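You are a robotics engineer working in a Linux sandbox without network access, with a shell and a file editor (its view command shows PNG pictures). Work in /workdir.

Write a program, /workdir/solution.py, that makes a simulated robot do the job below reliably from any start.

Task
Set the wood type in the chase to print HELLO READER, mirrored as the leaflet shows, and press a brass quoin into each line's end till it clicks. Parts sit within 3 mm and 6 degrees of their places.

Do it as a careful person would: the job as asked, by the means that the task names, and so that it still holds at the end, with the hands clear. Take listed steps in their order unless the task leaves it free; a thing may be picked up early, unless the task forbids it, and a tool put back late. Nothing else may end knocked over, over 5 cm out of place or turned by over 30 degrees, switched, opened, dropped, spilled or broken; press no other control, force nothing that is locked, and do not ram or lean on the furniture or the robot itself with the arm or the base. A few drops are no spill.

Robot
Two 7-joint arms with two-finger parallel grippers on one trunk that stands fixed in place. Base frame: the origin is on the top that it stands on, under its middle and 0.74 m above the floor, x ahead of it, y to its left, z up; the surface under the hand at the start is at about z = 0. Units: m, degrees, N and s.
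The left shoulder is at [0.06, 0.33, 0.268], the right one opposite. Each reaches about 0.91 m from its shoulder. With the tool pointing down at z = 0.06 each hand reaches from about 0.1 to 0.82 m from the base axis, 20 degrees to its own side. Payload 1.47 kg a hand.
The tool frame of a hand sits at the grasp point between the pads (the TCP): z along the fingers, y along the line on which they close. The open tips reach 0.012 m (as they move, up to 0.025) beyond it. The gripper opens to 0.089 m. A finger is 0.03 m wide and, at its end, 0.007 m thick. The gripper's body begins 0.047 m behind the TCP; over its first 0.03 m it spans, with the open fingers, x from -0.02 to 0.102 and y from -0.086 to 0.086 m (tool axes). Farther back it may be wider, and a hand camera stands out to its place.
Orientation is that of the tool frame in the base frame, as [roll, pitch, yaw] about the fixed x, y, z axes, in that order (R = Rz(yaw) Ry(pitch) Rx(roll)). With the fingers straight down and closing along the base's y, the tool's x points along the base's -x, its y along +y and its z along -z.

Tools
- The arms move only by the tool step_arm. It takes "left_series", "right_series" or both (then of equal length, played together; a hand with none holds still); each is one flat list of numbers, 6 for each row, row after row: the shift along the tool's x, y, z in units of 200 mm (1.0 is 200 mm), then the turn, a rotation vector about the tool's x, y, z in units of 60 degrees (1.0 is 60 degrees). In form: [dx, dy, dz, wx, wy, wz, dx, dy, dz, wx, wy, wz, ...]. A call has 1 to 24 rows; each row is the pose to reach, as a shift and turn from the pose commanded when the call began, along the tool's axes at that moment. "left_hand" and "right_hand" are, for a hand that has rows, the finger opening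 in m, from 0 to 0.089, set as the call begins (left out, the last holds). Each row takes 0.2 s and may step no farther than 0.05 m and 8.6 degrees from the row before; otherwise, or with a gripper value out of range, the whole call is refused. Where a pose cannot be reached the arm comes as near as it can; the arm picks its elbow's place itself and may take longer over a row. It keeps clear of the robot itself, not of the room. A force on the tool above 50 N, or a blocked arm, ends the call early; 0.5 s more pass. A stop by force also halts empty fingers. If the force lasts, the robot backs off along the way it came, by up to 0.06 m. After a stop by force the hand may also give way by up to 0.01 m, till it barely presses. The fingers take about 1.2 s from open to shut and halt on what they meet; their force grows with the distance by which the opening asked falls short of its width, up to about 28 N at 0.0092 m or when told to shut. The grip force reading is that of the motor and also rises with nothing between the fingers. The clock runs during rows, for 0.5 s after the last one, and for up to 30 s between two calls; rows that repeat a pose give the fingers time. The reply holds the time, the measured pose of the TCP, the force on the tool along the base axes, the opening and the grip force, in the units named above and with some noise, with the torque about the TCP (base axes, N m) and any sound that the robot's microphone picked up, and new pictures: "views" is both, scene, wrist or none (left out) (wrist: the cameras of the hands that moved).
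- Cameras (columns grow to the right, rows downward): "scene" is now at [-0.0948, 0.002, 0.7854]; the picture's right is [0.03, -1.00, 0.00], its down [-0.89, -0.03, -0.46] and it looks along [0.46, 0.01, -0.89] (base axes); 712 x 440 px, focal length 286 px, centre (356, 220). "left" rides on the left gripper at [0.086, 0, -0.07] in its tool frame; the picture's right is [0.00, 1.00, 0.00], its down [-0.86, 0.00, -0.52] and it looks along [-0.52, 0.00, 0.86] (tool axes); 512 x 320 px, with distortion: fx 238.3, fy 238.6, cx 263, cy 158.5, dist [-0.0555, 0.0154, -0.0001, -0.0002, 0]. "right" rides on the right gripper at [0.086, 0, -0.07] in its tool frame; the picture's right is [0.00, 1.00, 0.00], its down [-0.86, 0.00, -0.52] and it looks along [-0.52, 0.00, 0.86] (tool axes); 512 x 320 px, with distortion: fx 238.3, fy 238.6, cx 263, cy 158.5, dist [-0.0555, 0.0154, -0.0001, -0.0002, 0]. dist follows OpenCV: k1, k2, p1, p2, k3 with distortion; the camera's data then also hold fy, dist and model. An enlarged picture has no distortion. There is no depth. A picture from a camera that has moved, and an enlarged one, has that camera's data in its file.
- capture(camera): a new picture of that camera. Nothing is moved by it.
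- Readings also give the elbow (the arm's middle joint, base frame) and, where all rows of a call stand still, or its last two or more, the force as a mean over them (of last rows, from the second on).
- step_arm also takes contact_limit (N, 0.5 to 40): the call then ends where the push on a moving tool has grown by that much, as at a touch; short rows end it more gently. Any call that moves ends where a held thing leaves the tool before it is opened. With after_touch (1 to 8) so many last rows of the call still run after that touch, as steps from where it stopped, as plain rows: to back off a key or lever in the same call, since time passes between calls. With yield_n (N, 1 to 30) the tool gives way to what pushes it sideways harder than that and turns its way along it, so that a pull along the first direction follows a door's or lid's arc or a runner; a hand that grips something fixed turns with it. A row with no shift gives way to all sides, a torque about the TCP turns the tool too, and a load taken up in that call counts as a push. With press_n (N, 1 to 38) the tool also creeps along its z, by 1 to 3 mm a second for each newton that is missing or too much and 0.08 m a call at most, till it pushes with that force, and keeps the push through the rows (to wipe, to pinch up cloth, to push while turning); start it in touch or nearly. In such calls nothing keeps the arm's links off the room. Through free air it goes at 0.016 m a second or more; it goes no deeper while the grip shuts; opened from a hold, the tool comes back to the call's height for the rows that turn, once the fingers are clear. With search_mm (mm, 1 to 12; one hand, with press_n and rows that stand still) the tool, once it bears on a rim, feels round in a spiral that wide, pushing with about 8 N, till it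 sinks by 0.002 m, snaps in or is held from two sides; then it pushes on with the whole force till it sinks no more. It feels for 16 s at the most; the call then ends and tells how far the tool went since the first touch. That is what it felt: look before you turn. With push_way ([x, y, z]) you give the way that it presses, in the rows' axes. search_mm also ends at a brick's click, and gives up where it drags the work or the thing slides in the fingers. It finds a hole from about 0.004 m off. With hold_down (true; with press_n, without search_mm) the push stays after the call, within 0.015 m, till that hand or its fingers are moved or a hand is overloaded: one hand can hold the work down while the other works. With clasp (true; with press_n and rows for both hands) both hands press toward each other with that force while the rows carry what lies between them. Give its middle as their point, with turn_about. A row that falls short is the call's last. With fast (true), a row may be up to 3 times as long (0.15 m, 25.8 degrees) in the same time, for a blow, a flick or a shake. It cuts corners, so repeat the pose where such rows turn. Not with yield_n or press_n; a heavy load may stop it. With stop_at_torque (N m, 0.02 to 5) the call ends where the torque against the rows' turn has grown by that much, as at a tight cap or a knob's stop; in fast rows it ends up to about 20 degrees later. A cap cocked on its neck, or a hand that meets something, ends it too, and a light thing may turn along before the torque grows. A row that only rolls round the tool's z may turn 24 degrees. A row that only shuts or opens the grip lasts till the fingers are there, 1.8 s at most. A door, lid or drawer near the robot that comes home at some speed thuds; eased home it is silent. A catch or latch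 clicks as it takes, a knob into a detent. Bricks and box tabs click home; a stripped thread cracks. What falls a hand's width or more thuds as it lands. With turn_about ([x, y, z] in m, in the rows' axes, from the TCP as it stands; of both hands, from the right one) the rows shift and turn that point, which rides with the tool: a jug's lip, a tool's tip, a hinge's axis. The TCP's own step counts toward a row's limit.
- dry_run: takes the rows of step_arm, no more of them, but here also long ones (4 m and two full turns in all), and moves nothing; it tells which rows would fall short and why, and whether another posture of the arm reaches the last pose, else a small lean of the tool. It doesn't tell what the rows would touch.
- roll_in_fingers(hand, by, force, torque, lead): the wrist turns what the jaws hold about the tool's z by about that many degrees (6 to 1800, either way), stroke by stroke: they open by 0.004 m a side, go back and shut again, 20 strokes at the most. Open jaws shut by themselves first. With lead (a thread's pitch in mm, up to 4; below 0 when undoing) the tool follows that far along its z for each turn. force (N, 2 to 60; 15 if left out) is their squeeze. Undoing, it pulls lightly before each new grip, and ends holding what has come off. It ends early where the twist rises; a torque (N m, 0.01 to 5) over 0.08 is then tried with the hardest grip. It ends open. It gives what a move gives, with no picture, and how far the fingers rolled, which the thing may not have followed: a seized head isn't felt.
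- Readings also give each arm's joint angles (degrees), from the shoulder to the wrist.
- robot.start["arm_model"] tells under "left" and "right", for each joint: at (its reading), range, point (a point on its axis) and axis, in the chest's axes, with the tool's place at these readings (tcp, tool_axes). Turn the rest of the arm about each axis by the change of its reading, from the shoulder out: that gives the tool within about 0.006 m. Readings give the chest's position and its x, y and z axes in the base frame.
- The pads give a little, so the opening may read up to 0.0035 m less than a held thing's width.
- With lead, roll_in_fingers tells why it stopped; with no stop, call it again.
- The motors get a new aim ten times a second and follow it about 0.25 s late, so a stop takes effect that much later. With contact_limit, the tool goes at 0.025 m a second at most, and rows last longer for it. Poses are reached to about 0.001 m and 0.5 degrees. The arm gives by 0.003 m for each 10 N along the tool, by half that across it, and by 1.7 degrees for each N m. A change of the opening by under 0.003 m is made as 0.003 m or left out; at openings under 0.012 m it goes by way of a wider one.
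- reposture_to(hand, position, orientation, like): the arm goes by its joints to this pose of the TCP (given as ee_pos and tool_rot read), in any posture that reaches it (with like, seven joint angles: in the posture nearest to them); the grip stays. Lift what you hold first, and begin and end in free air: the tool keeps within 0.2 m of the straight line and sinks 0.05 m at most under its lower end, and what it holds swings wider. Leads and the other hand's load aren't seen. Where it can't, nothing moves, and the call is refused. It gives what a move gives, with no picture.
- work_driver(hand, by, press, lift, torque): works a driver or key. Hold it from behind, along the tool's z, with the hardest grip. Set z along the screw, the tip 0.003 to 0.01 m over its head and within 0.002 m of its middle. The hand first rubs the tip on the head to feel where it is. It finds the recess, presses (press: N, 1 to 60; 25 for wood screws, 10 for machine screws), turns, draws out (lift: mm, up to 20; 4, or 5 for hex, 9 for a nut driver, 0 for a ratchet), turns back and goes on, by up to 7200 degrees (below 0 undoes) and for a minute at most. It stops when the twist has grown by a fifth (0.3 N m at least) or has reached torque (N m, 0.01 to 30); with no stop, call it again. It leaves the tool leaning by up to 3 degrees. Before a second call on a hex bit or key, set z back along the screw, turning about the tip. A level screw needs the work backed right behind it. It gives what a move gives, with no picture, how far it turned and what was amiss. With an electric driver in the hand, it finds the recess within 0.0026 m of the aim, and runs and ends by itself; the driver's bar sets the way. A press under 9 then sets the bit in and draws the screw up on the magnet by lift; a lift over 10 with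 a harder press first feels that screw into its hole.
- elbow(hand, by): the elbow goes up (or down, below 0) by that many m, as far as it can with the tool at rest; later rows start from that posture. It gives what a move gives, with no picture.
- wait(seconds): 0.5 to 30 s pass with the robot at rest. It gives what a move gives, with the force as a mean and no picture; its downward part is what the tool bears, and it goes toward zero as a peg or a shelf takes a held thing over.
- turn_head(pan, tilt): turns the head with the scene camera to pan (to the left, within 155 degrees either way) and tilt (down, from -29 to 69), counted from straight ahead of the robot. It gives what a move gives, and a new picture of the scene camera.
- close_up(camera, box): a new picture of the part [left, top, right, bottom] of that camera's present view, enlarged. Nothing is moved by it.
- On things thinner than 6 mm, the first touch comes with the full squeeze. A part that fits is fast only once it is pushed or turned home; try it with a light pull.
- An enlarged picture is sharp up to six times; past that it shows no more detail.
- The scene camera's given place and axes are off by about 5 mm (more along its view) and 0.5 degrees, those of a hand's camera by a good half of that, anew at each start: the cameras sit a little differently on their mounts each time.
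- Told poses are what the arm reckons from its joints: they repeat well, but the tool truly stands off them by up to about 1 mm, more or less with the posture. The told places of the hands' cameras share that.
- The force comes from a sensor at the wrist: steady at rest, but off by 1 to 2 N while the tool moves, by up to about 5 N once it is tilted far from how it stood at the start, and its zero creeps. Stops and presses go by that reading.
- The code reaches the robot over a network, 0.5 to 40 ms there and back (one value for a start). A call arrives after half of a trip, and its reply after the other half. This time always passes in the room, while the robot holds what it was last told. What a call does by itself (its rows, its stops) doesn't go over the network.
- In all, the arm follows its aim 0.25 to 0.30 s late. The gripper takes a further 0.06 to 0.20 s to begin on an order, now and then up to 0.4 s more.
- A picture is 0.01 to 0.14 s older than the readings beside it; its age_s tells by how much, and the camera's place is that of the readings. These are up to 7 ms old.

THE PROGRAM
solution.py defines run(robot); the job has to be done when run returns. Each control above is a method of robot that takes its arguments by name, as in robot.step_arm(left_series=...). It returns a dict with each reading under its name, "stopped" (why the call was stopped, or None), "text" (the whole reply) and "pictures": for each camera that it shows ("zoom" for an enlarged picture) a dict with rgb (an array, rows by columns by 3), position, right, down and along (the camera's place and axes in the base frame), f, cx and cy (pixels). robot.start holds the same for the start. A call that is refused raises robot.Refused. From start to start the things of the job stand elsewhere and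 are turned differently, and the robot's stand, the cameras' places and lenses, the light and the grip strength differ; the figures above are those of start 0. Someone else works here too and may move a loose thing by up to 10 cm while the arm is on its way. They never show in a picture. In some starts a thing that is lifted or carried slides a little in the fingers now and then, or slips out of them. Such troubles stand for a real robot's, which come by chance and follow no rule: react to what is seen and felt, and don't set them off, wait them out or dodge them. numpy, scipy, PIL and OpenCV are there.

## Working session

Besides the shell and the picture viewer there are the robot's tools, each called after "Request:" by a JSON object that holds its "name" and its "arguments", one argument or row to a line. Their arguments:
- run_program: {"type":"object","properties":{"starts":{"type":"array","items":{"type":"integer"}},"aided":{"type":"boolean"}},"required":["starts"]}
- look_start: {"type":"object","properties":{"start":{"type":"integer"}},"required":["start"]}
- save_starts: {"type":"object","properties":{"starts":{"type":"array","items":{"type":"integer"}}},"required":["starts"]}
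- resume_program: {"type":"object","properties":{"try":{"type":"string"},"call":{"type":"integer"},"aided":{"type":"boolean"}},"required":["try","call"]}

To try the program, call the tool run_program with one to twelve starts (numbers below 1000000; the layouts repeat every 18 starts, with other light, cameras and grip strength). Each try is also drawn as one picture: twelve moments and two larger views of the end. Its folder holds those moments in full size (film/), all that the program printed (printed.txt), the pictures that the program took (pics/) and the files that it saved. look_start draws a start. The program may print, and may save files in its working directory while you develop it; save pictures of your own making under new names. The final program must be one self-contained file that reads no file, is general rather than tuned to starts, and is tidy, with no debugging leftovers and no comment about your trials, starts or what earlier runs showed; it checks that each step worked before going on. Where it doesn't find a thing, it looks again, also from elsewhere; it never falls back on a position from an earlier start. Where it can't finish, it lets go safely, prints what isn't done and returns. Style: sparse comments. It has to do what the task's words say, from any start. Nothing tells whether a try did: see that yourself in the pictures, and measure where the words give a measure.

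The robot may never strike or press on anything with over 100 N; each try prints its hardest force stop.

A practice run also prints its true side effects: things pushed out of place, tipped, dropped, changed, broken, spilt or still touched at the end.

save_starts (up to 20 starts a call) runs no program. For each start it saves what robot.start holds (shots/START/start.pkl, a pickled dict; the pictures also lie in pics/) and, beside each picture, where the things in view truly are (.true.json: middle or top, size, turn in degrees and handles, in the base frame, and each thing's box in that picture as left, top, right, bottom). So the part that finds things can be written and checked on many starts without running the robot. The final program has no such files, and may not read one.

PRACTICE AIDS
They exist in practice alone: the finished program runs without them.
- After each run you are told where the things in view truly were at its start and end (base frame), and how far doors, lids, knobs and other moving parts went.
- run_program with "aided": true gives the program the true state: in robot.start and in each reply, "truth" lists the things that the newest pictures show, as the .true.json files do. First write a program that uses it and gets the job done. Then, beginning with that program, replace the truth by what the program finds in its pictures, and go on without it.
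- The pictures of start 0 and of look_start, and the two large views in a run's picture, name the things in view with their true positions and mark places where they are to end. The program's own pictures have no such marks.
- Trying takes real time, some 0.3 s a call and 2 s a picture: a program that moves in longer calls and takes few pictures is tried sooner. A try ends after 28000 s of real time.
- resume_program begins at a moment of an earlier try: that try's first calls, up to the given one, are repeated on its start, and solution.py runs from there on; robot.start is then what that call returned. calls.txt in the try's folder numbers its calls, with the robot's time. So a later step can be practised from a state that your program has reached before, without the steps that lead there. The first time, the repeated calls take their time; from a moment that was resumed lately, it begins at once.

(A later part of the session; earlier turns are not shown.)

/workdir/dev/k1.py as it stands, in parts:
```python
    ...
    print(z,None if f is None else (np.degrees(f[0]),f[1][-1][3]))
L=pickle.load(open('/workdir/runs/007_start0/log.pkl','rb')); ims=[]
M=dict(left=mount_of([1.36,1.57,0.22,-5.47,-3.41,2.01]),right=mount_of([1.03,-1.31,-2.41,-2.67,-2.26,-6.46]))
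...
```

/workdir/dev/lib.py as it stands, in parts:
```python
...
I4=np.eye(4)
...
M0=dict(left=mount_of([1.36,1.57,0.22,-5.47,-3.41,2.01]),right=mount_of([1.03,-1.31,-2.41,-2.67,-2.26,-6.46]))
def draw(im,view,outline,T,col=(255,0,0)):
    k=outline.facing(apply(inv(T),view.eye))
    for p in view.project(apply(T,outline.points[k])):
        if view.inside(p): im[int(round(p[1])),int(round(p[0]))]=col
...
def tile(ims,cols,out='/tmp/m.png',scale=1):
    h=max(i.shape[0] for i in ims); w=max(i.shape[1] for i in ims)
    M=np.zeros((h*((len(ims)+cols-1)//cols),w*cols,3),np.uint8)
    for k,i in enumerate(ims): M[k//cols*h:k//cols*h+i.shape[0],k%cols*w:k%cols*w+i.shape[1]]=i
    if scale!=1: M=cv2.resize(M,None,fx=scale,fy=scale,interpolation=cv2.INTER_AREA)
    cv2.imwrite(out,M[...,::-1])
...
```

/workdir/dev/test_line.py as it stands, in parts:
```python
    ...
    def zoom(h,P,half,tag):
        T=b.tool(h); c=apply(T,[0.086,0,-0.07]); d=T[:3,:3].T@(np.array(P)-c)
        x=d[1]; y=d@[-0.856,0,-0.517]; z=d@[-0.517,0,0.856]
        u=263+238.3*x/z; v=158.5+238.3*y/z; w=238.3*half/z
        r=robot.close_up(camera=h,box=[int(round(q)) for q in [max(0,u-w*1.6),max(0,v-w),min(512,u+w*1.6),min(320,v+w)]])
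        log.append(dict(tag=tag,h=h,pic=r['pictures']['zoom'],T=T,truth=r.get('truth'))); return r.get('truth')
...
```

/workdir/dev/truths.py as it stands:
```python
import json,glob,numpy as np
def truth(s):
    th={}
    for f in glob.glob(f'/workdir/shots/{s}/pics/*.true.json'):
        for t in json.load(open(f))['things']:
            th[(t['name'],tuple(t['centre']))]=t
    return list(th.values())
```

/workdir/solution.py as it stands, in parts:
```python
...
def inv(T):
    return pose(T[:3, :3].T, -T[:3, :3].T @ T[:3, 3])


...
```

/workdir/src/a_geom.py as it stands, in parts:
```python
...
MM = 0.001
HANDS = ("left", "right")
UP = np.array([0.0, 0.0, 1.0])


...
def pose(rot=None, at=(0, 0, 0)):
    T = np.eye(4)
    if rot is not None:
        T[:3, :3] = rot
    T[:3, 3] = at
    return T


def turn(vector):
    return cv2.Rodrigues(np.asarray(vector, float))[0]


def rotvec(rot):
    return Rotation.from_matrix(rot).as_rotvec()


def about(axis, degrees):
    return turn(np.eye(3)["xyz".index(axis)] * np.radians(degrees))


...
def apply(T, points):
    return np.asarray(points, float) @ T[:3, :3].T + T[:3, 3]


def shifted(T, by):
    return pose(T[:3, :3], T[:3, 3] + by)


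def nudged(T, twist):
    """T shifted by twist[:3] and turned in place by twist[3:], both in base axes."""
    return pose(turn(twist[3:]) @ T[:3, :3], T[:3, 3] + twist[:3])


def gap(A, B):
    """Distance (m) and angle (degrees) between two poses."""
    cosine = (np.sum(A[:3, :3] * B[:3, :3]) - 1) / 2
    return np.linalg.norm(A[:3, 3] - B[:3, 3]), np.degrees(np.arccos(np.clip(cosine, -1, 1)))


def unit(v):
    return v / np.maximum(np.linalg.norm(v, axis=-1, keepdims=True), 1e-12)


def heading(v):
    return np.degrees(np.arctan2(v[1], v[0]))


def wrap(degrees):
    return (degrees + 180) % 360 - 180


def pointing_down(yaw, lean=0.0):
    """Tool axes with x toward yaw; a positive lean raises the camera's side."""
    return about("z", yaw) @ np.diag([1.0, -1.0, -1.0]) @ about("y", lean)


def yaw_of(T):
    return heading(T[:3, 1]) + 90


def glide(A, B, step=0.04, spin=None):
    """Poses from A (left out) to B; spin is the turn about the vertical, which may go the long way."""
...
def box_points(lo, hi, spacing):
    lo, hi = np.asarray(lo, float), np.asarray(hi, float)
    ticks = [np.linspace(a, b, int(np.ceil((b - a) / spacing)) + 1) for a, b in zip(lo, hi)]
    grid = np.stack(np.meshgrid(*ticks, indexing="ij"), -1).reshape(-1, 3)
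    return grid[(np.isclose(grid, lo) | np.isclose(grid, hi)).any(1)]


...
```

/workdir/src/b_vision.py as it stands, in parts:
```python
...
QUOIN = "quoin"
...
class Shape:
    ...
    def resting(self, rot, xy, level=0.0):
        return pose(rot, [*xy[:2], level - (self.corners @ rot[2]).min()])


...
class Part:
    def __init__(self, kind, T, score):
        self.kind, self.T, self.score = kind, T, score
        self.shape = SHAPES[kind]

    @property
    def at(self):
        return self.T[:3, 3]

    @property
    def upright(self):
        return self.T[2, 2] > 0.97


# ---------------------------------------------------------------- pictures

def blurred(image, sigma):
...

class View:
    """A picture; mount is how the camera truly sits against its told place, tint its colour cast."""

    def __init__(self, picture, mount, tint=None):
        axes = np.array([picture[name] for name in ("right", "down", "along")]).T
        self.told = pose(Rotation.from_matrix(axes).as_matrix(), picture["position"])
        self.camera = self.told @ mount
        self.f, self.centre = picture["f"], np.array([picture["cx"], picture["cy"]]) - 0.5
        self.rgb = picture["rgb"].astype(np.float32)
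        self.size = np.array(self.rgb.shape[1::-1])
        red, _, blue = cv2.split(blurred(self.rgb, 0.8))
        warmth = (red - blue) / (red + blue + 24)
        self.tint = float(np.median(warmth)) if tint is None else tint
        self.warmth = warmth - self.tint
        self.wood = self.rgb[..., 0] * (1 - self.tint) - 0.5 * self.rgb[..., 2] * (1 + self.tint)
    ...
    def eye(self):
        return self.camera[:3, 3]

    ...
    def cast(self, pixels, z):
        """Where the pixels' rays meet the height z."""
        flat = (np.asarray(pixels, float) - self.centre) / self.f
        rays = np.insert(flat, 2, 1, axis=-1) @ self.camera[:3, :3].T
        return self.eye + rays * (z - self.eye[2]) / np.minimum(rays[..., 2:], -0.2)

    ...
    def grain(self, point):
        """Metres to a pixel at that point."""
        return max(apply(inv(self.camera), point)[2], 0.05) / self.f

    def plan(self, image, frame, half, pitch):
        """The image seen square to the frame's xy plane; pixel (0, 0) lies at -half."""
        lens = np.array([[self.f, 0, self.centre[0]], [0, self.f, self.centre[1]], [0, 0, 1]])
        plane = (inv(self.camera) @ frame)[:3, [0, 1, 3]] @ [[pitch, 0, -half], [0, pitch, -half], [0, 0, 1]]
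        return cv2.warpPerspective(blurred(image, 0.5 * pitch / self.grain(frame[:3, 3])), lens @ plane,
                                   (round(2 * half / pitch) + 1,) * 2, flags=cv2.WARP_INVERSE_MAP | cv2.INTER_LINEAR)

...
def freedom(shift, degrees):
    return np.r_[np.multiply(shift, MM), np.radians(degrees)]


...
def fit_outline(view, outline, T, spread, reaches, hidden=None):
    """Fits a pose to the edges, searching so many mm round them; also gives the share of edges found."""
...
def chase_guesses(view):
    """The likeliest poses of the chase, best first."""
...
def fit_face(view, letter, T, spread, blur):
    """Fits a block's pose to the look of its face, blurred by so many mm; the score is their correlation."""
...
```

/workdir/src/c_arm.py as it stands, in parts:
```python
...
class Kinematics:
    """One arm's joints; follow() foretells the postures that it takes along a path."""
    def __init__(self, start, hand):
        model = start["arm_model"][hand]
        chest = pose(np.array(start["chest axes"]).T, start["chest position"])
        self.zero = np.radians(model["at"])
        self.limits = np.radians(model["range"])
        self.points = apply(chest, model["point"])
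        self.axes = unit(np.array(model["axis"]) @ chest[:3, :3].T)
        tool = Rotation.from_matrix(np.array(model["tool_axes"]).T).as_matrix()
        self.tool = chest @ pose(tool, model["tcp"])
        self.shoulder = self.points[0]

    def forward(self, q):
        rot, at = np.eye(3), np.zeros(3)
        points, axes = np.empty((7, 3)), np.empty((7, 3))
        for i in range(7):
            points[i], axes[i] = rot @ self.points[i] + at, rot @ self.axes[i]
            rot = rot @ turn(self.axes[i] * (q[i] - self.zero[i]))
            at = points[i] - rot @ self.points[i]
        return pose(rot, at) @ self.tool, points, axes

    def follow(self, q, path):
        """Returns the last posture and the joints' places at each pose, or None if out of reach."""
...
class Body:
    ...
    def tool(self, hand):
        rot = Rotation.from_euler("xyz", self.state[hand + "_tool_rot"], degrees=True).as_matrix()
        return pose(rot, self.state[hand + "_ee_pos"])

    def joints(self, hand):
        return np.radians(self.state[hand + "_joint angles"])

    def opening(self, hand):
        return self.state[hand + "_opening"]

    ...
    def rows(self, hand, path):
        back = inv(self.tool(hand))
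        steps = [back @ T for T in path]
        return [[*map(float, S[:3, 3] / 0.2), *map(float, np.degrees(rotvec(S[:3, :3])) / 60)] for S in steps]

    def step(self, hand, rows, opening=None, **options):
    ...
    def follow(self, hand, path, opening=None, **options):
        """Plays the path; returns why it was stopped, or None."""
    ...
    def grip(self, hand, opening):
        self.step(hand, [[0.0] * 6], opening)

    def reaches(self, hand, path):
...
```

```bash
cd /workdir/dev && cat > k2.py <<'E'
from lib import *
L=pickle.load(open('/workdir/runs/007_start0/log.pkl','rb')); ims=[]
for i,l in enumerate(L):
    if l['tag']!='held': continue
    v=View(l['pic'],M0[l['h']],-0.08); Tl=pose(l['R'],l['p']); im=l['pic']['rgb'].copy()
    fr=Tl@pose(pointing_down(0),[0,0,0.0133])
    pl=v.plan(v.wood,fr,0.04,0.00025)
    print(i,l.keys(),im.shape,v.grain(fr[:3,3])*1000)
    ims.append(im); ims.append(np.repeat(np.clip(pl*1.5,0,255).astype(np.uint8)[...,None],3,2))
tile(ims[:8],4,scale=0.7)
E
python k2.py
```

```text
2 dict_keys(['tag', 'h', 'pic', 'p', 'R', 'P', 'truth']) (320, 512, 3) 0.14995434763170531
6 dict_keys(['tag', 'h', 'pic', 'p', 'R', 'P', 'truth']) (320, 512, 3) 0.14887747525866993
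10 dict_keys(['tag', 'h', 'pic', 'p', 'R', 'P', 'truth']) (320, 512, 3) 0.14807188679622066
13 dict_keys(['tag', 'h', 'pic', 'p', 'R', 'P', 'truth']) (320, 512, 3) 0.14392204848766366
14 dict_keys(['tag', 'h', 'pic', 'p', 'R', 'P', 'truth']) (320, 512, 3) 0.14546465822337062
16 dict_keys(['tag', 'h', 'pic', 'p', 'R', 'P', 'truth']) (320, 512, 3) 0.187199257224035
```

View /tmp/m.png

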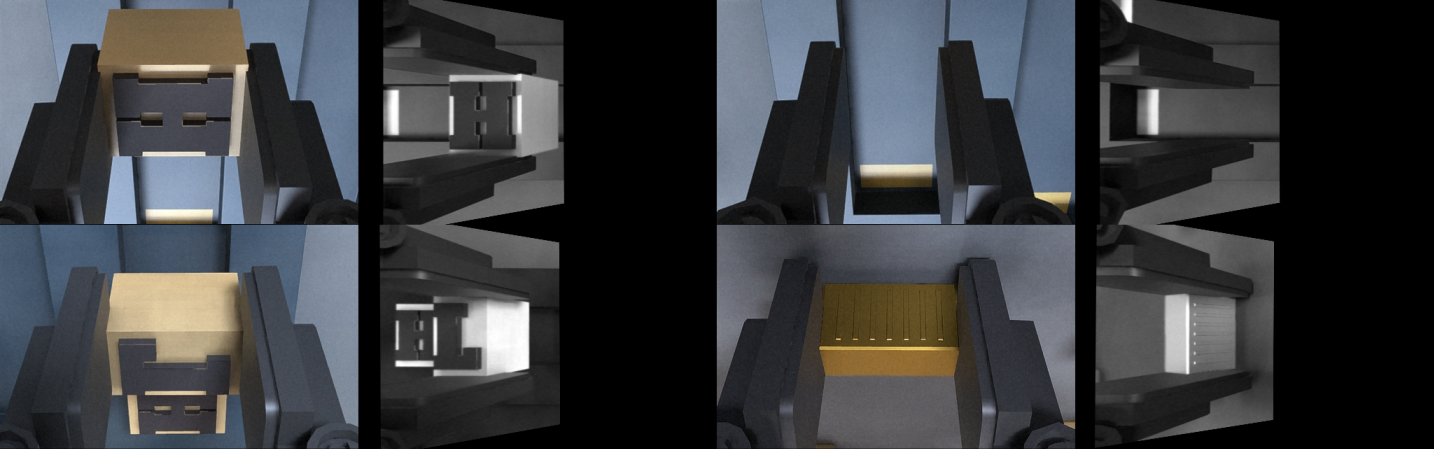

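```bash
cd /workdir/dev && cat > k2.py <<'E'
from lib import *
L=pickle.load(open('/workdir/runs/007_start0/log.pkl','rb')); ims=[]
for i,ch in ((2,'H'),(10,'L')):
    l=L[i]
    v=View(l['pic'],M0[l['h']],-0.08); Tl=pose(l['R'],l['p']); im=l['pic']['rgb'].copy()
    print([(t['name'],t['centre'],t['yaw']) for t in l['truth']], l['p'])
    for flip in (0,180):
        T=Tl@pose(pointing_down(flip),[0.003,0,0.024])
        p=fit_face(v,ch,T,freedom((5,5,0),(0,0,15)),1.0); p2=fit_face(v,ch,p.T,freedom((5,5,3),(5,5,15)),0.45)
        T3,q=fit_outline(v,p.shape.outline,p.T,freedom((3,1,3),(2,8,2)),(3,2,1.2,0.8))
        print(ch,flip,'%.3f %.3f'%(p.score,p2.score),(inv(Tl)@p.T)[:3,3]*1000,(inv(Tl)@p2.T)[:3,3]*1000,'outline %.2f'%q,(inv(Tl)@T3)[:3,3]*1000,np.degrees((inv(Tl)@T3)[:2,2]))
        im2=im.copy(); draw(im2,v,p.shape.outline,p.T); draw(im2,v,p.shape.outline,T3,(0,255,0)); ims.append(im2)
tile(ims[:8],2,scale=1)
E
python k2.py
```

```text
[('letter h block', [0.345, -0.028, 0.049], -90.0), ('letter e block', [0.352, -0.245, 0.012], 98.0), ('letter l block', [0.298, 0.385, 0.012], 156.0), ('letter l block', [0.206, -0.12, 0.012], 155.0), ('letter o block', [0.162, 0.282, 0.012], -114.0), ('letter r block', [0.355, -0.302, 0.012], 122.0), ('letter e block', [0.444, 0.013, 0.012], 42.0), ('letter a block', [0.18, -0.042, 0.012], -135.0), ('letter d block', [0.178, 0.1, 0.012], 46.0), ('letter e block', [0.368, -0.145, 0.012], -106.0), ('letter r block', [0.233, 0.12, 0.012], 54.0), ('brass quoin', [0.432, 0.068, 0.008], -172.0), ('brass quoin', [0.302, -0.145, 0.008], -95.0), ('type leaflet', [0.588, -0.02, 0.133], -92.0), ('letter b block', [0.253, 0.185, 0.012], -90.0), ('letter f block', [0.253, -0.265, 0.012], -95.0)] [ 0.34 -0.02  0.07]
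H 0 0.775 0.795 [ 4.64 -1.1  24.  ] [ 4.74 -0.82 24.08] outline 0.76 [ 2.75 -1.12 25.87] [ 0.85 -0.26]
H 180 0.750 0.811 [ 4.81 -1.22 24.  ] [ 4.82 -0.99 24.12] outline 0.76 [ 2.75 -1.12 25.87] [ 0.85 -0.26]
[('letter h block', [0.344, -0.03, 0.02], -90.0), ('letter e block', [0.352, -0.245, 0.012], 98.0), ('letter l block', [0.344, 0.016, 0.047], -90.0), ('letter l block', [0.206, -0.12, 0.012], 155.0), ('letter o block', [0.162, 0.282, 0.012], -114.0), ('letter r block', [0.355, -0.302, 0.012], 122.0), ('letter e block', [0.461, -0.065, 0.012], 38.0), ('letter a block', [0.18, -0.042, 0.012], -135.0), ('letter d block', [0.178, 0.1, 0.012], 46.0), ('letter e block', [0.368, -0.145, 0.012], -106.0), ('letter r block', [0.233, 0.12, 0.012], 54.0), ('brass quoin', [0.432, 0.068, 0.008], -172.0), ('brass quoin', [0.302, -0.145, 0.008], -95.0), ('letter b block', [0.253, 0.185, 0.012], -90.0), ('letter p block', [0.387, 0.245, 0.012], -89.0), ('type leaflet', [0.588, -0.02, 0.133], -92.0)] [0.34 0.02 0.07]
L 0 0.459 0.510 [-8.95 -0.05 24.  ] [-4.56 -0.56 21.24] outline 0.49 [-7.26 -1.13 24.43] [-7.09 -1.21]
L 180 0.809 0.872 [-4.35  0.21 24.  ] [-5.24  0.29 24.94] outline 0.86 [-8.19  0.31 27.39] [ 1.17 -0.37]
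```

View /tmp/m.png

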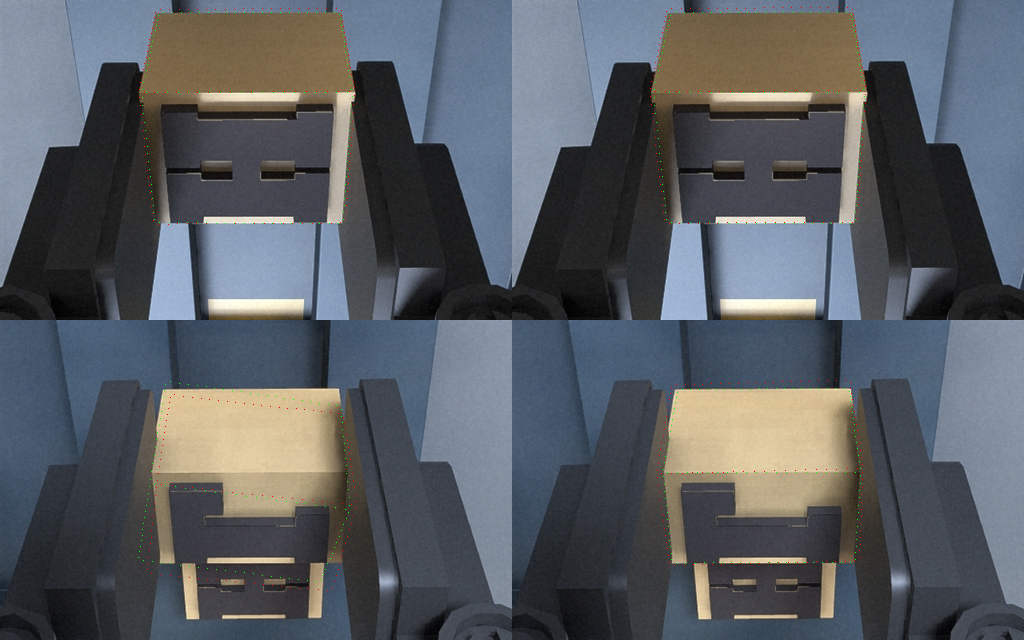

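```bash
cd /workdir && ls runs runs/001*/pics runs/002*/pics 2>/dev/null | head -60; cd dev; python - <<'E'
from lib import *
st=pickle.load(open('/workdir/shots/0/start.pkl','rb'))
for c,p in st['pictures'].items(): print(c,{k:(v if k!='rgb' else v.shape) for k,v in p.items()})
L=pickle.load(open('/workdir/runs/007_start0/log.pkl','rb')); l=L[2]; print({k:v for k,v in l['pic'].items() if k!='rgb'}); print(l['R'].T@np.array([l['pic'][k] for k in('right','down','along')]).T)
U=[]
for s in range(18):
    v=View(pickle.load(open(f'/workdir/shots/{s}/start.pkl','rb'))['pictures']['scene'],I4)
    C,q=max([fit_outline(v,CHASE_OUTLINE,T,freedom((10,10,0),(0,0,5)),(8,5,3)) for T in chase_guesses(v)],key=lambda f:f[1])
    P=np.array([apply(inv(C),t['centre']) for t in truth(s) if 'block' in t['name'] or 'quoin' in t['name']]); 
    print(s,C[:2,3],'%.0f'%heading(C[:3,0]),P.min(0)[:2],P.max(0)[:2],len(P))
E
```

```text
runs:
002_start1
003_start0
004_start0
005_start0
006_start0
007_start0
008_start0
009_start20
009_start21
009_start25
009_start30
010_start0

runs/002_start1/pics:
000_left.json
000_left.png
000_right.json
000_right.png
000_scene.json
000_scene.png
scene {'position': array([-0.09,  0.  ,  0.79]), 'right': array([ 0.03, -1.  ,  0.  ]), 'down': array([-0.89, -0.03, -0.46]), 'along': array([ 0.46,  0.01, -0.89]), 'f': 285.8, 'cx': 356.0, 'cy': 220.0, 'age_s': 0.081, 'rgb': (440, 712, 3)}
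right {'position': array([ 0.35, -0.28,  0.31]), 'right': array([ 0.,  1., -0.]), 'down': array([ 0.86, -0.  ,  0.52]), 'along': array([ 0.52, -0.  , -0.86]), 'f': 238.3, 'cx': 263.0, 'cy': 158.5, 'fy': 238.6, 'dist': array([-0.06,  0.02, -0.  , -0.  ,  0.  ]), 'model': 'radial', 'age_s': 0.094, 'rgb': (320, 512, 3)}
left {'position': array([0.29, 0.1 , 0.36]), 'right': array([0., 1., 0.]), 'down': array([ 0.86, -0.  ,  0.52]), 'along': array([ 0.52,  0.  , -0.86]), 'f': 238.3, 'cx': 263.0, 'cy': 158.5, 'fy': 238.6, 'dist': array([-0.06,  0.02, -0.  , -0.  ,  0.  ]), 'model': 'radial', 'age_s': 0.089, 'rgb': (320, 512, 3)}
{'position': array([ 0.35, -0.11,  0.14]), 'right': array([-1.  ,  0.  , -0.01]), 'down': array([-0.  ,  0.85,  0.52]), 'along': array([ 0.01,  0.52, -0.85]), 'f': 775.3, 'cx': 254.1, 'cy': -4.9, 'age_s': 0.088}
[[-0.   -0.86 -0.52]
 [ 1.   -0.   -0.  ]
 [ 0.   -0.52  0.86]]
0 [0.31 0.01] -90 [-0.37 -0.15] [0.32 0.13] 13
1 [0.32 0.01] -90 [-0.23 -0.18] [0.29 0.14] 15
2 [ 0.28 -0.1 ] -45 [-0.32 -0.21] [0.3  0.15] 14
3 [ 0.36 -0.18] -45 [-0.38 -0.23] [0.28 0.15] 15
4 [0.32 0.03] -90 [-0.25 -0.28] [0.23 0.15] 15
5 [0.32 0.01] -90 [-0.34 -0.13] [0.23 0.15] 14
6 [0.32 0.13] -90 [-0.37 -0.21] [0.26 0.21] 15
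7 [0.31 0.02] -90 [-0.34 -0.21] [0.27 0.24] 13
8 [0.32 0.07] -91 [-0.18 -0.23] [0.33 0.14] 13
9 [0.32 0.02] -90 [-0.32 -0.2 ] [0.24 0.14] 15
10 [0.31 0.02] -90 [-0.23 -0.15] [0.28 0.13] 15
11 [ 0.28 -0.12] -45 [-0.18 -0.21] [0.28 0.17] 13
12 [ 0.31 -0.26] -91 [-0.35 -0.23] [0.28 0.2 ] 15
13 [0.31 0.12] -90 [-0.29 -0.21] [0.3  0.16] 14
14 [0.32 0.02] -90 [-0.22 -0.27] [0.21 0.14] 15
15 [ 0.35 -0.19] -46 [-0.37 -0.22] [0.28 0.14] 15
16 [ 0.35 -0.18] -46 [-0.28 -0.16] [0.33 0.11] 15
17 [0.32 0.02] -90 [-0.31 -0.21] [0.29 0.15] 16
```

```bash
cd /workdir/dev && python - <<'E'
from lib import *
L=pickle.load(open('/workdir/runs/003_start0/log.pkl','rb')) if glob.glob('/workdir/runs/003_start0/log.pkl') else None
print(glob.glob('/workdir/runs/003_start0/*'))
import os
print(sorted(os.listdir('/workdir/runs/003_start0/pics'))[:60])
E
```

```text
['/workdir/runs/003_start0/film', '/workdir/runs/003_start0/calls.txt', '/workdir/runs/003_start0/solution.py', '/workdir/runs/003_start0/printed.txt', '/workdir/runs/003_start0/pics', '/workdir/runs/003_start0/film.png']
['000_left.json', '000_left.png', '000_right.json', '000_right.png', '000_scene.json', '000_scene.png', '001_zoom.json', '001_zoom.png', '002_zoom.json', '002_zoom.png', '003_zoom.json', '003_zoom.png', '004_zoom.json', '004_zoom.png', '005_zoom.json', '005_zoom.png', '006_zoom.json', '006_zoom.png', '007_zoom.json', '007_zoom.png', '008_zoom.json', '008_zoom.png', '009_left.json', '009_left.png', '009_scene.json', '009_scene.png', '010_zoom.json', '010_zoom.png', '011_zoom.json', '011_zoom.png', '012_zoom.json', '012_zoom.png', '013_zoom.json', '013_zoom.png', '014_zoom.json', '014_zoom.png', '015_zoom.json', '015_zoom.png']
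```

View /workdir/start0/pics/000_scene.png

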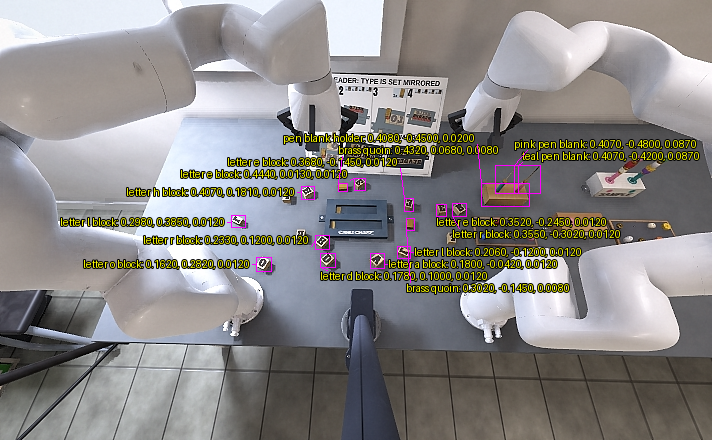

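```bash
cd /workdir/dev && python - <<'E'
from lib import *
ims=[cv2.resize(cv2.imread(f)[...,::-1],(256,160)) for f in sorted(glob.glob('/workdir/runs/003_start0/pics/*zoom.png'))]
tile(ims,5)
E
```

```text
(no output)
```

View /tmp/m.png

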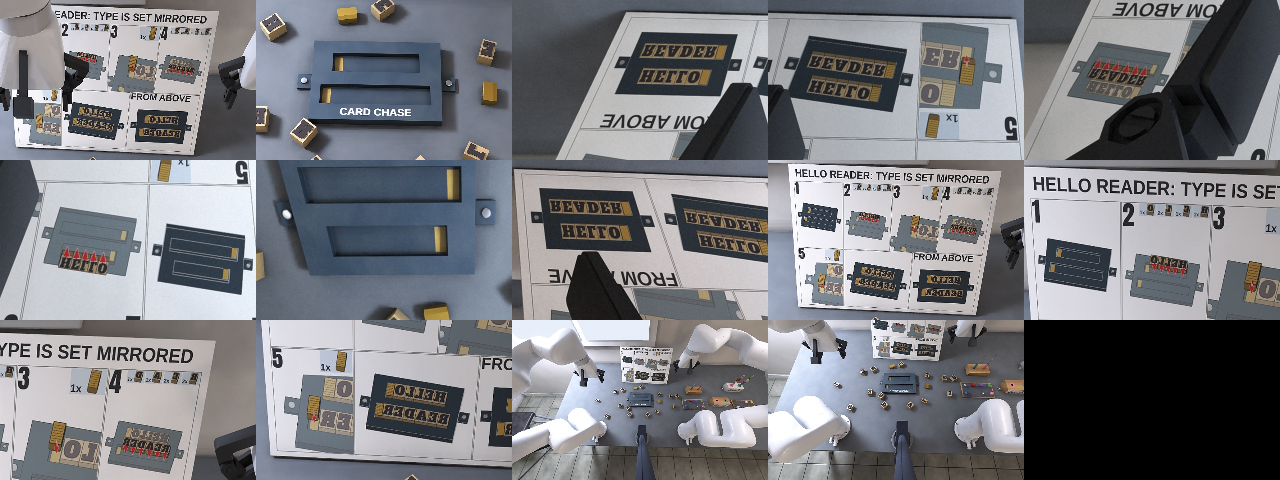

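```bash
cd /workdir/dev && python - <<'E'
from lib import *
L=pickle.load(open('/workdir/runs/005_start0/log.pkl','rb')); ims=[]
for l in L:
    if l['tag']=='c':
        T=pose(l['R'],l['p']); print(l['h'],l['p'],'yaw %.0f'%yaw_of(T),'lean %.0f'%np.degrees(np.arcsin(T[2,0])),l['pic']['f']); ims.append(l['pic']['rgb'])
tile(ims[:6],3,scale=0.6)
E
python v6.py | grep -v near; grep -n "dry_run\|fall short" -r /workdir/runs/*/printed.txt | head -5 | cut -c1-600
```

```text
right [0.3  0.03 0.12] yaw 150 lean -0 447.0
right [0.35 0.   0.11] yaw 150 lean 30 446.7
right [0.37 0.05 0.17] yaw 150 lean 30 578.4
right [0.27 0.03 0.14] yaw 90 lean 11 490.3
right [ 0.32 -0.04  0.1 ] yaw 90 lean 25 396.2
right [0.34 0.03 0.13] yaw 29 lean 0 492.8
right [0.3  0.02 0.12] yaw 0 lean 20 449.9
right [ 0.38 -0.03  0.18] yaw 0 lean -0 628.4
right [0.33 0.03 0.11] yaw 60 lean -0 443.4
right [0.31 0.04 0.12] yaw 120 lean 0 448.7
left [0.3  0.01 0.12] yaw 210 lean 0 446.8
left [0.35 0.04 0.11] yaw 210 lean 30 446.8
left [0.32 0.08 0.17] yaw 210 lean 30 583.0
left [0.37 0.01 0.14] yaw 270 lean 10 490.3
left [0.32 0.08 0.1 ] yaw 270 lean 25 399.0
left [0.34 0.01 0.13] yaw -30 lean 0 490.6
left [0.3  0.02 0.12] yaw 0 lean 20 448.7
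left [ 0.38 -0.03  0.18] yaw -0 lean -0 623.5
left [0.33 0.   0.12] yaw -60 lean 0 446.8
left [0.31 0.   0.12] yaw 240 lean 0 446.8
   left 0.84 [316.88  18.79  -1.65] [-0.12  0.23] -89.88 grain 0.48
   left 0.86 [317.77  19.31  -0.66] [-0.18 -0.27] -89.57 grain 0.48
   left 0.89 [317.49  18.79   0.18] [-0.33  0.15] -89.79 grain 0.47
   left 0.88 [319.53  18.33  -1.32] [0.36 0.11] -89.63 grain 0.48
   left 0.90 [320.56  18.03  -0.15] [-0.2  -0.02] -89.68 grain 0.49
   left 0.88 [321.65  20.39  -1.84] [0.02 0.07] -89.62 grain 0.48
   left 0.81 [321.81  21.74  -0.18] [-0.15  0.18] -89.73 grain 0.48
   left 0.80 [323.01  20.33  -0.46] [-0.79 -0.06] -89.69 grain 0.47
   left 0.87 [320.68  19.46  -1.79] [0.22 0.08] -89.61 grain 0.48
   left 0.82 [318.26  18.21  -1.07] [-0.07  0.21] -89.69 grain 0.48
left [319.3   20.81] -89.87708713724973 [1.56 1.76 0.17] [-4.73 -4.27  2.59] 0.3950800127943439
left [319.23  20.64] -89.75397758726979 [-0.3   2.97 -0.07] [1.54 3.42 1.13] 0.40587143039368484
left [319.14  20.95] -90.0988781719416 [2.61 1.24 0.38] [-7.94 -9.    5.5 ] 0.2978342388710676
   right 0.81 [320.14  20.08  -0.88] [-0.05  0.13] -90.34 grain 0.48
   right 0.88 [319.98  19.55  -2.9 ] [-0.69 -0.02] -90.41 grain 0.49
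   right 0.88 [319.07  20.87  -2.8 ] [-0.65 -0.18] -90.25 grain 0.48
   right 0.92 [318.54  19.48  -2.22] [-0.51  0.02] -90.18 grain 0.49
   right 0.92 [318.92  19.98  -2.65] [-0.7  0.1] -90.36 grain 0.50
   right 0.82 [317.51  21.3   -1.36] [-0.35  0.55] -90.23 grain 0.48
   right 0.84 [317.82  21.33  -2.37] [0.22 0.24] -90.28 grain 0.49
   right 0.82 [319.01  20.64   0.32] [-0.48  0.13] -90.36 grain 0.47
   right 0.86 [317.55  19.36  -1.68] [-0.24  0.24] -90.23 grain 0.48
   right 0.87 [319.6   18.57  -2.05] [-0.48  0.04] -90.22 grain 0.48
right [319.1   21.03] -90.03210653136377 [ 1.2  -1.44 -2.31] [-3.19 -2.8  -5.92] 0.4049229482431563
right [319.57  21.7 ] -89.62715592369064 [ 2.29 -1.54 -2.38] [ -3.34  -4.23 -12.34] 0.372586938078395
right [319.12  20.79] -89.96185186213228 [ 0.88 -0.71 -2.19] [-0.17 -0.77 -7.09] 0.36480199695962245
/workdir/runs/006_start0/printed.txt:2:DRY {'stopped': None, 'text': "left hand would fall short: row 1, 2 (row 1: the arm would meet the robot's body; short by 0.05 m and 5.0 degrees; no clear posture reaches the last pose from here)", 'left hand would fall short': "row 1, 2 (row 1: the arm would meet the robot's body; short by 0.05 m and 5.0 degrees; no clear posture reaches the last pose from here)"}
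/workdir/runs/006_start0/printed.txt:3:DRY {'stopped': None, 'text': "left hand would fall short: row 2 (row 2: the arm would meet the robot's body; short by 0.027 m and 0.0 degrees; no clear posture reaches the last pose from here)", 'left hand would fall short': "row 2 (row 2: the arm would meet the robot's body; short by 0.027 m and 0.0 degrees; no clear posture reaches the last pose from here)"}
/workdir/runs/006_start0/printed.txt:4:DRY {'stopped': None, 'text': "left hand would fall short: row 1, 2 (row 1: the arm would meet the robot's body; short by 0.021 m and 4.0 degrees; no clear posture reaches the last pose from here; it does with the tool turned by [0.0, 15.0, 0.0] degrees about the base axes)", 'left hand would fall short': "row 1, 2 (row 1: the arm would meet the robot's body; short by 0.021 m and 4.0 degrees; no clear posture reaches the last pose from here; it does with the tool turned by [0.0, 15.0, 0.0] degrees about the base axes)"}
/workdir/runs/006_start0/printed.txt:5:DRY {'stopped': None, 'text': 'left hand would fall short: row 3 (row 3: joint 2, 7 at its end (1 is at the shoulder); short by 0.002 m and 17.0 degrees; another posture of the arm reaches the last pose)', 'left hand would fall short': 'row 3 (row 3: joint 2, 7 at its end (1 is at the shoulder); short by 0.002 m and 17.0 degrees; another posture of the arm reaches the last pose)'}
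```

View /tmp/m.png

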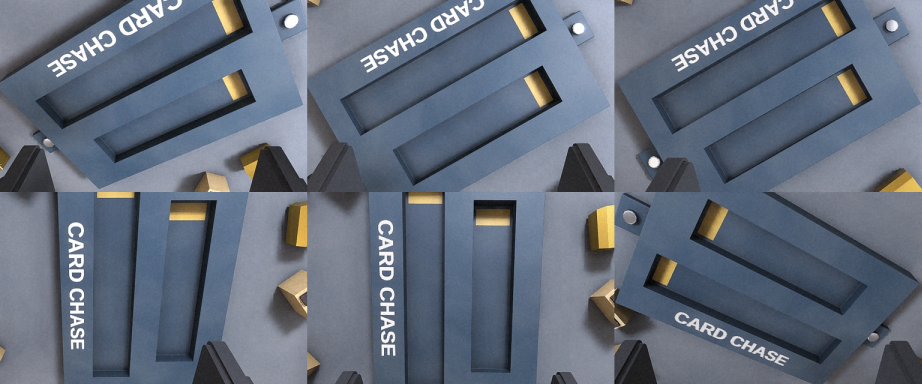

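```bash
cd /workdir && python - <<'E'
p='src/b_vision.py'; s=open(p).read()
s=s.replace('''class View:
    """A picture; mount is how the camera truly sits against its told place, tint its colour cast."""

    def __init__(self, picture, mount, tint=None):
        axes = np.array([picture[name] for name in ("right", "down", "along")]).T
        self.told = pose(Rotation.from_matrix(axes).as_matrix(), picture["position"])
''','''def camera_pose(picture):
    axes = np.array([picture[name] for name in ("right", "down", "along")]).T
    return pose(Rotation.from_matrix(axes).as_matrix(), picture["position"])


class View:
    """A picture; mount is how the camera truly sits against its told place, tint its colour cast."""

    def __init__(self, picture, mount, tint=None):
        self.told = camera_pose(picture)
''')
s=s.replace('''    @property
    def upright(self):
        return self.T[2, 2] > 0.97
''','''    @property
    def upright(self):
        return self.T[2, 2] > 0.97

    @property
    def corners(self):
        return apply(self.T, self.shape.corners)

    def reversed(self):
        return Part(self.kind, self.T @ pose(about("z", 180)), self.score)
''')
if not s.endswith('\n'): s+='\n'
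open(p,'w').write(s)

p='src/c_arm.py'; s=open(p).read()
s=s.replace('''        back = inv(self.tool(hand))
        steps = [back @ T for T in path]
        return [[*map(float, S[:3, 3] / 0.2), *map(float, np.degrees(rotvec(S[:3, :3])) / 60)] for S in steps]
''','''        back, rows, last = inv(self.tool(hand)), [], np.zeros(3)
        for T in path:
            step = back @ T
            short = np.degrees(rotvec(step[:3, :3]))
            last = min(short, short - 360 * unit(short), key=lambda way: np.linalg.norm(way - last))
            rows.append([*map(float, step[:3, 3] / 0.2), *map(float, last / 60)])
        return rows
''')
s=s.replace('''        self.step(hand, [[0.0] * 6], opening)
''','''        if abs(self.opening(hand) - opening) > 2 * MM:
            self.step(hand, [[0.0] * 6], opening)

    def holds(self, hand, width):
        return self.state[hand + "_gripper_force"] > 8 and -3.8 * MM < self.opening(hand) - width < 1.5 * MM
''')
s=s.rstrip('\n')+'\n'
s+='''

class Eyes:
    """The cameras, with what has been learnt of their mounts and colour casts."""

    def __init__(self, body):
        self.body = body
        self.lenses = dict(body.state["pictures"])
        self.mounts = {camera: np.eye(4) for camera in CAMERAS}
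        self.tints = dict.fromkeys(CAMERAS)
        self.in_tool = {hand: inv(body.tool(hand)) @ camera_pose(self.lenses[hand]) for hand in HANDS}

    def size(self, camera):
        return np.array(self.lenses[camera]["rgb"].shape[1::-1])

    def place(self, camera):
        return self.body.tool(camera) @ self.in_tool[camera] if camera in HANDS else camera_pose(self.lenses[camera])

    def pixels(self, camera, points):
        """Where the points lie in the camera's own, distorted picture, and how far off they are."""
        lens, local = self.lenses[camera], apply(inv(self.place(camera)), points)
        flat = local[:, :2] / np.maximum(local[:, 2:], 0.01)
        square = np.minimum((flat ** 2).sum(1, keepdims=True), 2)
        k1, k2 = lens.get("dist", (0, 0))[:2]
        return flat * (1 + k1 * square + k2 * square ** 2) * lens["f"] + [lens["cx"], lens["cy"]], local[:, 2]

    def zoom(self, camera, middle, factor):
        span = self.size(camera) / np.clip(factor, 1, 6)
        corner = np.clip(middle - span / 2, 0, self.size(camera) - span)
        reply = self.body.robot.close_up(camera=camera, box=[int(round(v)) for v in (*corner, *(corner + span))])
        view = View(reply["pictures"]["zoom"], self.mounts[camera], self.tints[camera])
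        keep(view=reply["pictures"]["zoom"], camera=camera, mount=self.mounts[camera], tint=self.tints[camera], tool=self.body.tool(camera) if camera in HANDS else None, truth=reply.get("truth"))  #D
        return view

    def wide(self, camera):
        self.tints[camera] = None
        view = self.zoom(camera, self.size(camera) / 2, 1)
        self.tints[camera] = view.tint
        return view

    def look(self, camera, points):
        pixels, _ = self.pixels(camera, points)
        return self.zoom(camera, (pixels.min(0) + pixels.max(0)) / 2, np.min(self.size(camera) / np.ptp(pixels, axis=0)))

    def tiles(self, camera, points):
        """Overlapping enlargements that show these points at about a millimetre to the pixel."""
        pixels, depths = self.pixels(camera, points)
        size = self.size(camera)
        seen = ((pixels > 0) & (pixels < size)).all(1)
        if not seen.any():
            return
        pixels, grain = pixels[seen], np.percentile(depths[seen], 70) / self.lenses[camera]["f"]
        factor = np.clip(grain / (1.15 * MM), 1, 6)
        inner = size / factor - 0.05 / grain
        counts = np.ceil((np.ptp(pixels, axis=0) + 1) / inner)
        cell = (np.ptp(pixels, axis=0) + 1) / counts
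        for index in np.unique((pixels - pixels.min(0)) // cell, axis=0):
            yield self.zoom(camera, pixels.min(0) + (index + 0.5) * cell, np.min(size / (cell + 0.05 / grain)))

    def viewpoint(self, hand, point, yaw, lean, distance):
        """The tool's pose that brings the point to the middle of its camera's picture."""
        rot = pointing_down(yaw, lean)
        return pose(rot, point - rot @ apply(self.in_tool[hand], UP * distance))

    def turn_head(self, pan, tilt):
        self.body.state = self.body.robot.turn_head(pan=pan, tilt=tilt)
        self.lenses["scene"] = self.body.state["pictures"]["scene"]
'''
open(p,'w').write(s)
p='src/a_geom.py'; s=open(p).read()
s=s.replace('HANDS = ("left", "right")\n','HANDS = ("left", "right")\nCAMERAS = ("scene", *HANDS)\n')
s+='''import pickle, time  #D
LOG, CLOCK = [], [time.time(), None]  #D
def keep(**item):  #D
    item["view"] = dict(item["view"], rgb=cv2.imencode(".png", item["view"]["rgb"])[1]) if "view" in item else None  #D
    LOG.append(item)  #D
def log(*words):  #D
    show = lambda w: "%.3f" % w if isinstance(w, float) else ("(%.1f %.1f %.1f y%.1f)" % (*w[:3, 3] * 1000, heading(w[:3, 0])) if getattr(w, "shape", 0) == (4, 4) else np.round(w, 1) if isinstance(w, np.ndarray) else w)  #D
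    with open("trace.txt", "a") as f: print("[%d p%d t%.0f]" % (time.time() - CLOCK[0], len(LOG), CLOCK[1].state["time_s"] if CLOCK[1] else 0), *map(show, words), file=f)  #D
'''
open(p,'w').write(s)
E
cat > src/d_plan.py <<'E'

# ---------------------------------------------------------------- keeping clear

TIP = 24.5 * MM
OPEN = 0.089
HOVER = pose(at=[0, 0, -0.05])
PARKED = {hand: pose(pointing_down(0, 12), [0.27, y, 0.6]) for hand, y in zip(HANDS, (0.24, -0.24))}
PAD = np.stack(np.meshgrid(np.arange(-14, 15, 2), [0], np.arange(-12.5, 24, 2)), -1).reshape(-1, 3) * MM


def other(hand):
    return HANDS[1 - HANDS.index(hand)]


def balls(points, radius):
    return np.insert(np.array(points, float), 3, radius, axis=1)


@functools.cache
def hand_balls(opening):
    """Balls that fill a hand, in its tool frame; those behind the fingers include a margin."""
    y = opening / 2 / MM
    finger = np.vstack([balls([(x, y + 3.5, z) for x in (-12, -6, 0, 6, 12) for z in (21.5, 15, 7, -1, -11)], 4.5),
                        balls([(0, y + 7.5, z) for z in (11, 2, -8, -18)], 9),
                        balls([(0, y + 14, -30), (0, y / 2 + 36, -42), (0, y / 2 + 51, -52)], 16)])
    return np.vstack([finger, finger * [1, -1, 1, 1],
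                      balls(box_points((-14, -43, -105), (24, 43, -55), 25), 18),
                      balls([(-43, 0, -92), (-43, 0, -108), (70, 0, -100), (48, 0, -118)], 24),
                      balls([(92, 0, -80)], 31),
                      balls([(0, 0, z) for z in range(-135, -300, -30)], 51)]) * MM


def laden(part, hold, width):
    load = apply(inv(hold), box_points(-part.shape.half + 4 * MM, part.shape.half - 4 * MM, 12 * MM))
    return np.vstack([hand_balls(width), balls(load, 5 * MM)])


def box(T, low, high, radius=0.0):
    """An obstacle: its pose, half its size and the radius by which it is rounded out."""
    return T @ pose(at=np.add(low, high) / 2), np.subtract(high, low) / 2, radius


def rod(a, b, radius):
    way = np.subtract(b, a)
    return box(pose(Rotation.align_vectors([way], [UP])[0].as_matrix(), a), (0, 0, 0), UP * np.linalg.norm(way), radius)


def part_box(part):
    return part.T, part.shape.half + [0, 0, 0.5 * MM], 0.0


TABLE = box(np.eye(4), (-2, -2, -1), (2, 2, -2.5 * MM))
MAST = [box(np.eye(4), (-0.1, -0.025, 0.085), (0.075, 0.025, 0.1), 3 * MM), rod((0, 0, -0.1), (0, 0, 0.01), 0.06),
        rod((0, 0, 0), (0, 0, 0.1), 0.04), rod((0, 0, 0.1), (-0.095, 0, 0.785), 0.025)]


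def clearance(boxes, centres, radii):
    """For each set of balls (the first axis of centres), its least gap to the obstacles, up to 12 mm."""
    gaps = np.ones(centres.shape[:2])
    bottoms, span = centres[..., 2] - radii, np.array([centres.min((0, 1)), centres.max((0, 1))])
    for T, half, radius in boxes:
        extent = np.abs(T[:3, :3]) @ half + radius + 12 * MM
        if (np.abs(T[:3, 3] - span.mean(0)) > extent + np.ptp(span, axis=0) / 2 + np.max(radii)).any():
            continue
        near = bottoms < T[2, 3] + extent[2]
        beyond = np.abs(apply(inv(T), centres[near])) - half
        distance = np.linalg.norm(np.maximum(beyond, 0), axis=1) + np.minimum(beyond.max(1, initial=-9), 0) - radius
        gaps[near] = np.minimum(gaps[near], distance)
    return np.minimum((gaps - radii).min(1), 12 * MM)


def room_for(boxes, poses, hand):
    poses = np.array(poses)
    return clearance(boxes, hand[:, :3] @ poses[:, :3, :3].transpose(0, 2, 1) + poses[:, None, :3, 3], hand[:, 3])


def room_for_arm(boxes, joints):
    shares = np.linspace(0, 1, 5)[:, None]
    links = [joints[:, a, None] * (1 - shares) + joints[:, b, None] * shares for a, b in ((2, 3), (3, 4), (4, 6))]
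    return clearance(boxes, np.concatenate(links, axis=1), 0.06)


def raised(T, hand, height):
    return shifted(T, UP * max(0, height - (apply(T, hand[:, :3])[:, 2] - hand[:, 3]).min()))


def detour(A, B, spin, hub, shares):
    """From A to B by way of the hub, where the tool turns from one share of its whole turn to the other."""
    if hub is None:
        return glide(A, B, spin=spin)
    rest = rotvec(A[:3, :3].T @ about("z", -spin) @ B[:3, :3])
    stops = [pose(about("z", spin * t) @ A[:3, :3] @ turn(rest * t), [*hub, (A[2, 3] + B[2, 3]) / 2]) for t in shares]
    return sum((glide(P, Q, spin=spin * share) for P, Q, share
                in zip([A, *stops], [*stops, B], np.diff([0, *shares, 1]))), [])


def routes(arm, q, A, B, hand, boxes, then=()):
    """Clear paths from A to B after which the arm can also pass the poses in then; each with its last posture."""
    ends = room_for(boxes, [A, B], hand)
    if ends[1] < 0 or not arm.may_reach(B):
        return
    short = wrap(yaw_of(B) - yaw_of(A))
    hubs = [(0.4, arm.shoulder[1] * 0.9), (0.33, 0)]
    ways = [(None, None), *itertools.product(hubs, [(0.5, 0.5), (0, 1), (0, 0), (1, 1)])]
    for (hub, shares), spin in itertools.product(ways, (short, short - np.copysign(360, short))):
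        if not arm.may_spin(q, A, B, spin):
            continue
        last = None
        for height in (0.045, 0.12, 0.21, 0.31):
            tops = raised(A, hand, height), raised(B, hand, height)
            if last is not None and np.allclose(tops, last):
                continue
            last = tops
            path = distinct([A] + glide(A, tops[0]) + detour(*tops, spin, hub, shares) + glide(tops[1], B))[1:] or [B]
            leeway = [np.array([gap(T, end)[0] for T in path]) * 0.1 - 0.5 * MM for end in (A, B)]
            if (room_for(boxes, path, hand) < np.minimum(np.minimum(*(ends[:, None] + leeway)), 10 * MM)).any():
                continue
            reached = arm.follow(q, path + list(then))
            if reached is None:
                break
            links = room_for_arm([item for item in boxes if item is not arm.column], reached[1])
            if links.min() >= min(links[0], 0):
                yield path, reached[0]
                break


def distinct(path):
    return path[:1] + [B for A, B in zip(path, path[1:]) if not np.allclose(A, B, atol=1e-4)]


# ---------------------------------------------------------------- ways to hold a part

class Move:
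    """How a hand takes a part. hold is the tool's pose in the part's frame, width the part's between the pads."""

    def __init__(self, hand, part, hold, opening, roll=None):
        self.hand, self.part, self.hold, self.opening, self.roll = hand, part, hold, opening, roll
        self.width = round(2 * np.abs(hold[:3, 1]) @ part.shape.half, 4)

    @property
    def pick(self):
        return self.part.T @ self.hold

    @property
    def load(self):
        return laden(self.part, self.hold, self.width)

    def lifted(self, boxes):
        """Where the hand takes the part first: straight up, or back along the fingers under an overhang."""
        ways = [shifted(self.pick, UP * 0.035), shifted(self.pick @ HOVER, UP * 0.005)]
        return ways[int(np.argmax(room_for(boxes, ways, self.load) + [3 * MM, 0]))]


def setting_holds(part):
    """Upright holds across the part's length, the pads a little behind the side that will meet its neighbour."""
    x, _, z = part.shape.half
    for cost, back in enumerate((3, 1, 7)):
        for yaw in (0, 180):
            yield cost, pose(pointing_down(yaw), [x - (back + 15) * MM, 0, (13 if part.kind == QUOIN else 12) * MM - z + TIP])


def staging_holds(part, boxes):
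    """Holds at any lean, by cost, each with its opening and a roll about the closing line that rights the part."""
    found = []
    for axis, side in itertools.product(np.flatnonzero(np.abs(part.T[2, :3]) < 0.3), (-1, 1)):
        line, width = side * part.T[:3, axis], 2 * part.shape.half[axis]
        yaw, across = heading(line) + 90, np.arange(3) != axis
        for roll, lean in itertools.product((0, 82, -82), (0, 10, -10, 20, -20, 28, -28, 36, 45, 54, 62)):
            rolled = pose(turn(line * np.radians(roll))) @ part.T
            if roll and rolled[2, 2] < part.T[2, 2] + 0.5:
                continue
            rot = pointing_down(yaw, lean)
            low = part.corners[:, 2].min() + 15 * MM * abs(rot[2, 0])
            picks = [pose(rot, [*part.at[:2], low + rise * MM] + about("z", yaw)[:, 0] * aside * MM - rot[:, 2] * TIP)
                     for rise in (1.5, 6, 11) for aside in range(-16, 17, 4)]
            holds = inv(part.T) @ np.array(picks)
            overlap = np.array([4 * (np.abs(apply(hold, PAD)) < part.shape.half)[:, across].all(1).sum() for hold in holds])
            puts = part.shape.resting(rolled[:3, :3], [0, 0]) @ holds
            for cost, spare in enumerate((12 * MM, 6 * MM)):
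                hand = hand_balls(round(width + spare, 3))
                fits = (overlap > 90) & (room_for(boxes, picks, hand) > 0.5 * MM) & (room_for([TABLE], puts, hand) > 2.5 * MM)
                if fits.any():
                    best = np.argmax(np.minimum(overlap, 260) * fits)
                    cost += (abs(lean) + abs(lean + roll)) / 60 - min(overlap[best], 260) / 150 + 4 * (rolled[2, 2] < 0.9) * (not roll)
                    found.append((cost, holds[best], round(width + spare, 3), rolled[:3, :3]))
                    break
    return sorted(found, key=lambda item: item[0])
E
python - <<'E'
p='/workdir/src/c_arm.py'; s=open(p).read()
s=s.replace('''        self.shoulder = self.points[0]
''','''        self.shoulder = self.points[0]
        self.column = rod([*self.shoulder[:2], -0.1], self.shoulder, 0.068)

    def may_reach(self, T):
        return 0.12 < np.linalg.norm(apply(T, UP * -0.29) - self.shoulder) < 0.77

    def may_spin(self, q, A, B, spin):
        """Rules out turns that lie far beyond the last joint's range."""
        swing = wrap(heading(apply(B, UP * -0.29) - self.shoulder) - heading(apply(A, UP * -0.29) - self.shoulder))
        return abs(np.degrees(q[6]) + swing - spin) < 235
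''')
open(p,'w').write(s)
E
cd dev && python - <<'E'
from lib import *
st=pickle.load(open('/workdir/shots/0/start.pkl','rb'))
for h in HANDS:
    K=Kinematics(st,h); q=np.radians(st[h+'_joint angles']); T,p,a=K.forward(q)
    print(h,np.degrees(q), np.linalg.norm(p[6]-apply(T,UP*-0.29)), apply(inv(T),p[6]))
    for B in (nudged(T,np.r_[0,0,0,UP*np.radians(-40)]), shifted(T,[0,0.15,0])):
        f=K.follow(q,glide(T,B)); sw=wrap(heading(apply(B,UP*-0.29)-K.shoulder)-heading(apply(T,UP*-0.29)-K.shoulder))
        print(np.degrees(f[0]),sw)
    f=K.follow(q,glide(T,PARKED[h])); print('park',None if f is None else np.degrees(f[0]))
    # max reach
    q0=K.follow(q,glide(T,pose(T[:3,:3],[0.4,K.shoulder[1],0.04])))[0]; T0=K.forward(q0)[0]
    for x in np.arange(0.7,0.9,0.02):
        B=pose(T[:3,:3],[x,K.shoulder[1],0.04]); f=K.follow(q0,glide(T0,B)); print('%.2f %.3f'%(x,np.linalg.norm(apply(B,UP*-0.29)-K.shoulder)),f is not None,end='; ')
print(len(hand_balls(0.042)))
E
```

```text
left [  48.9  -17.3  -11.8  124.    -3.6   73.1 -141.3] 0.14019971981415785 [-0.    0.   -0.15]Traceback (most recent call last):
  File "<stdin>", line 8, in <module>
TypeError: 'NoneType' object is not subscriptable
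```

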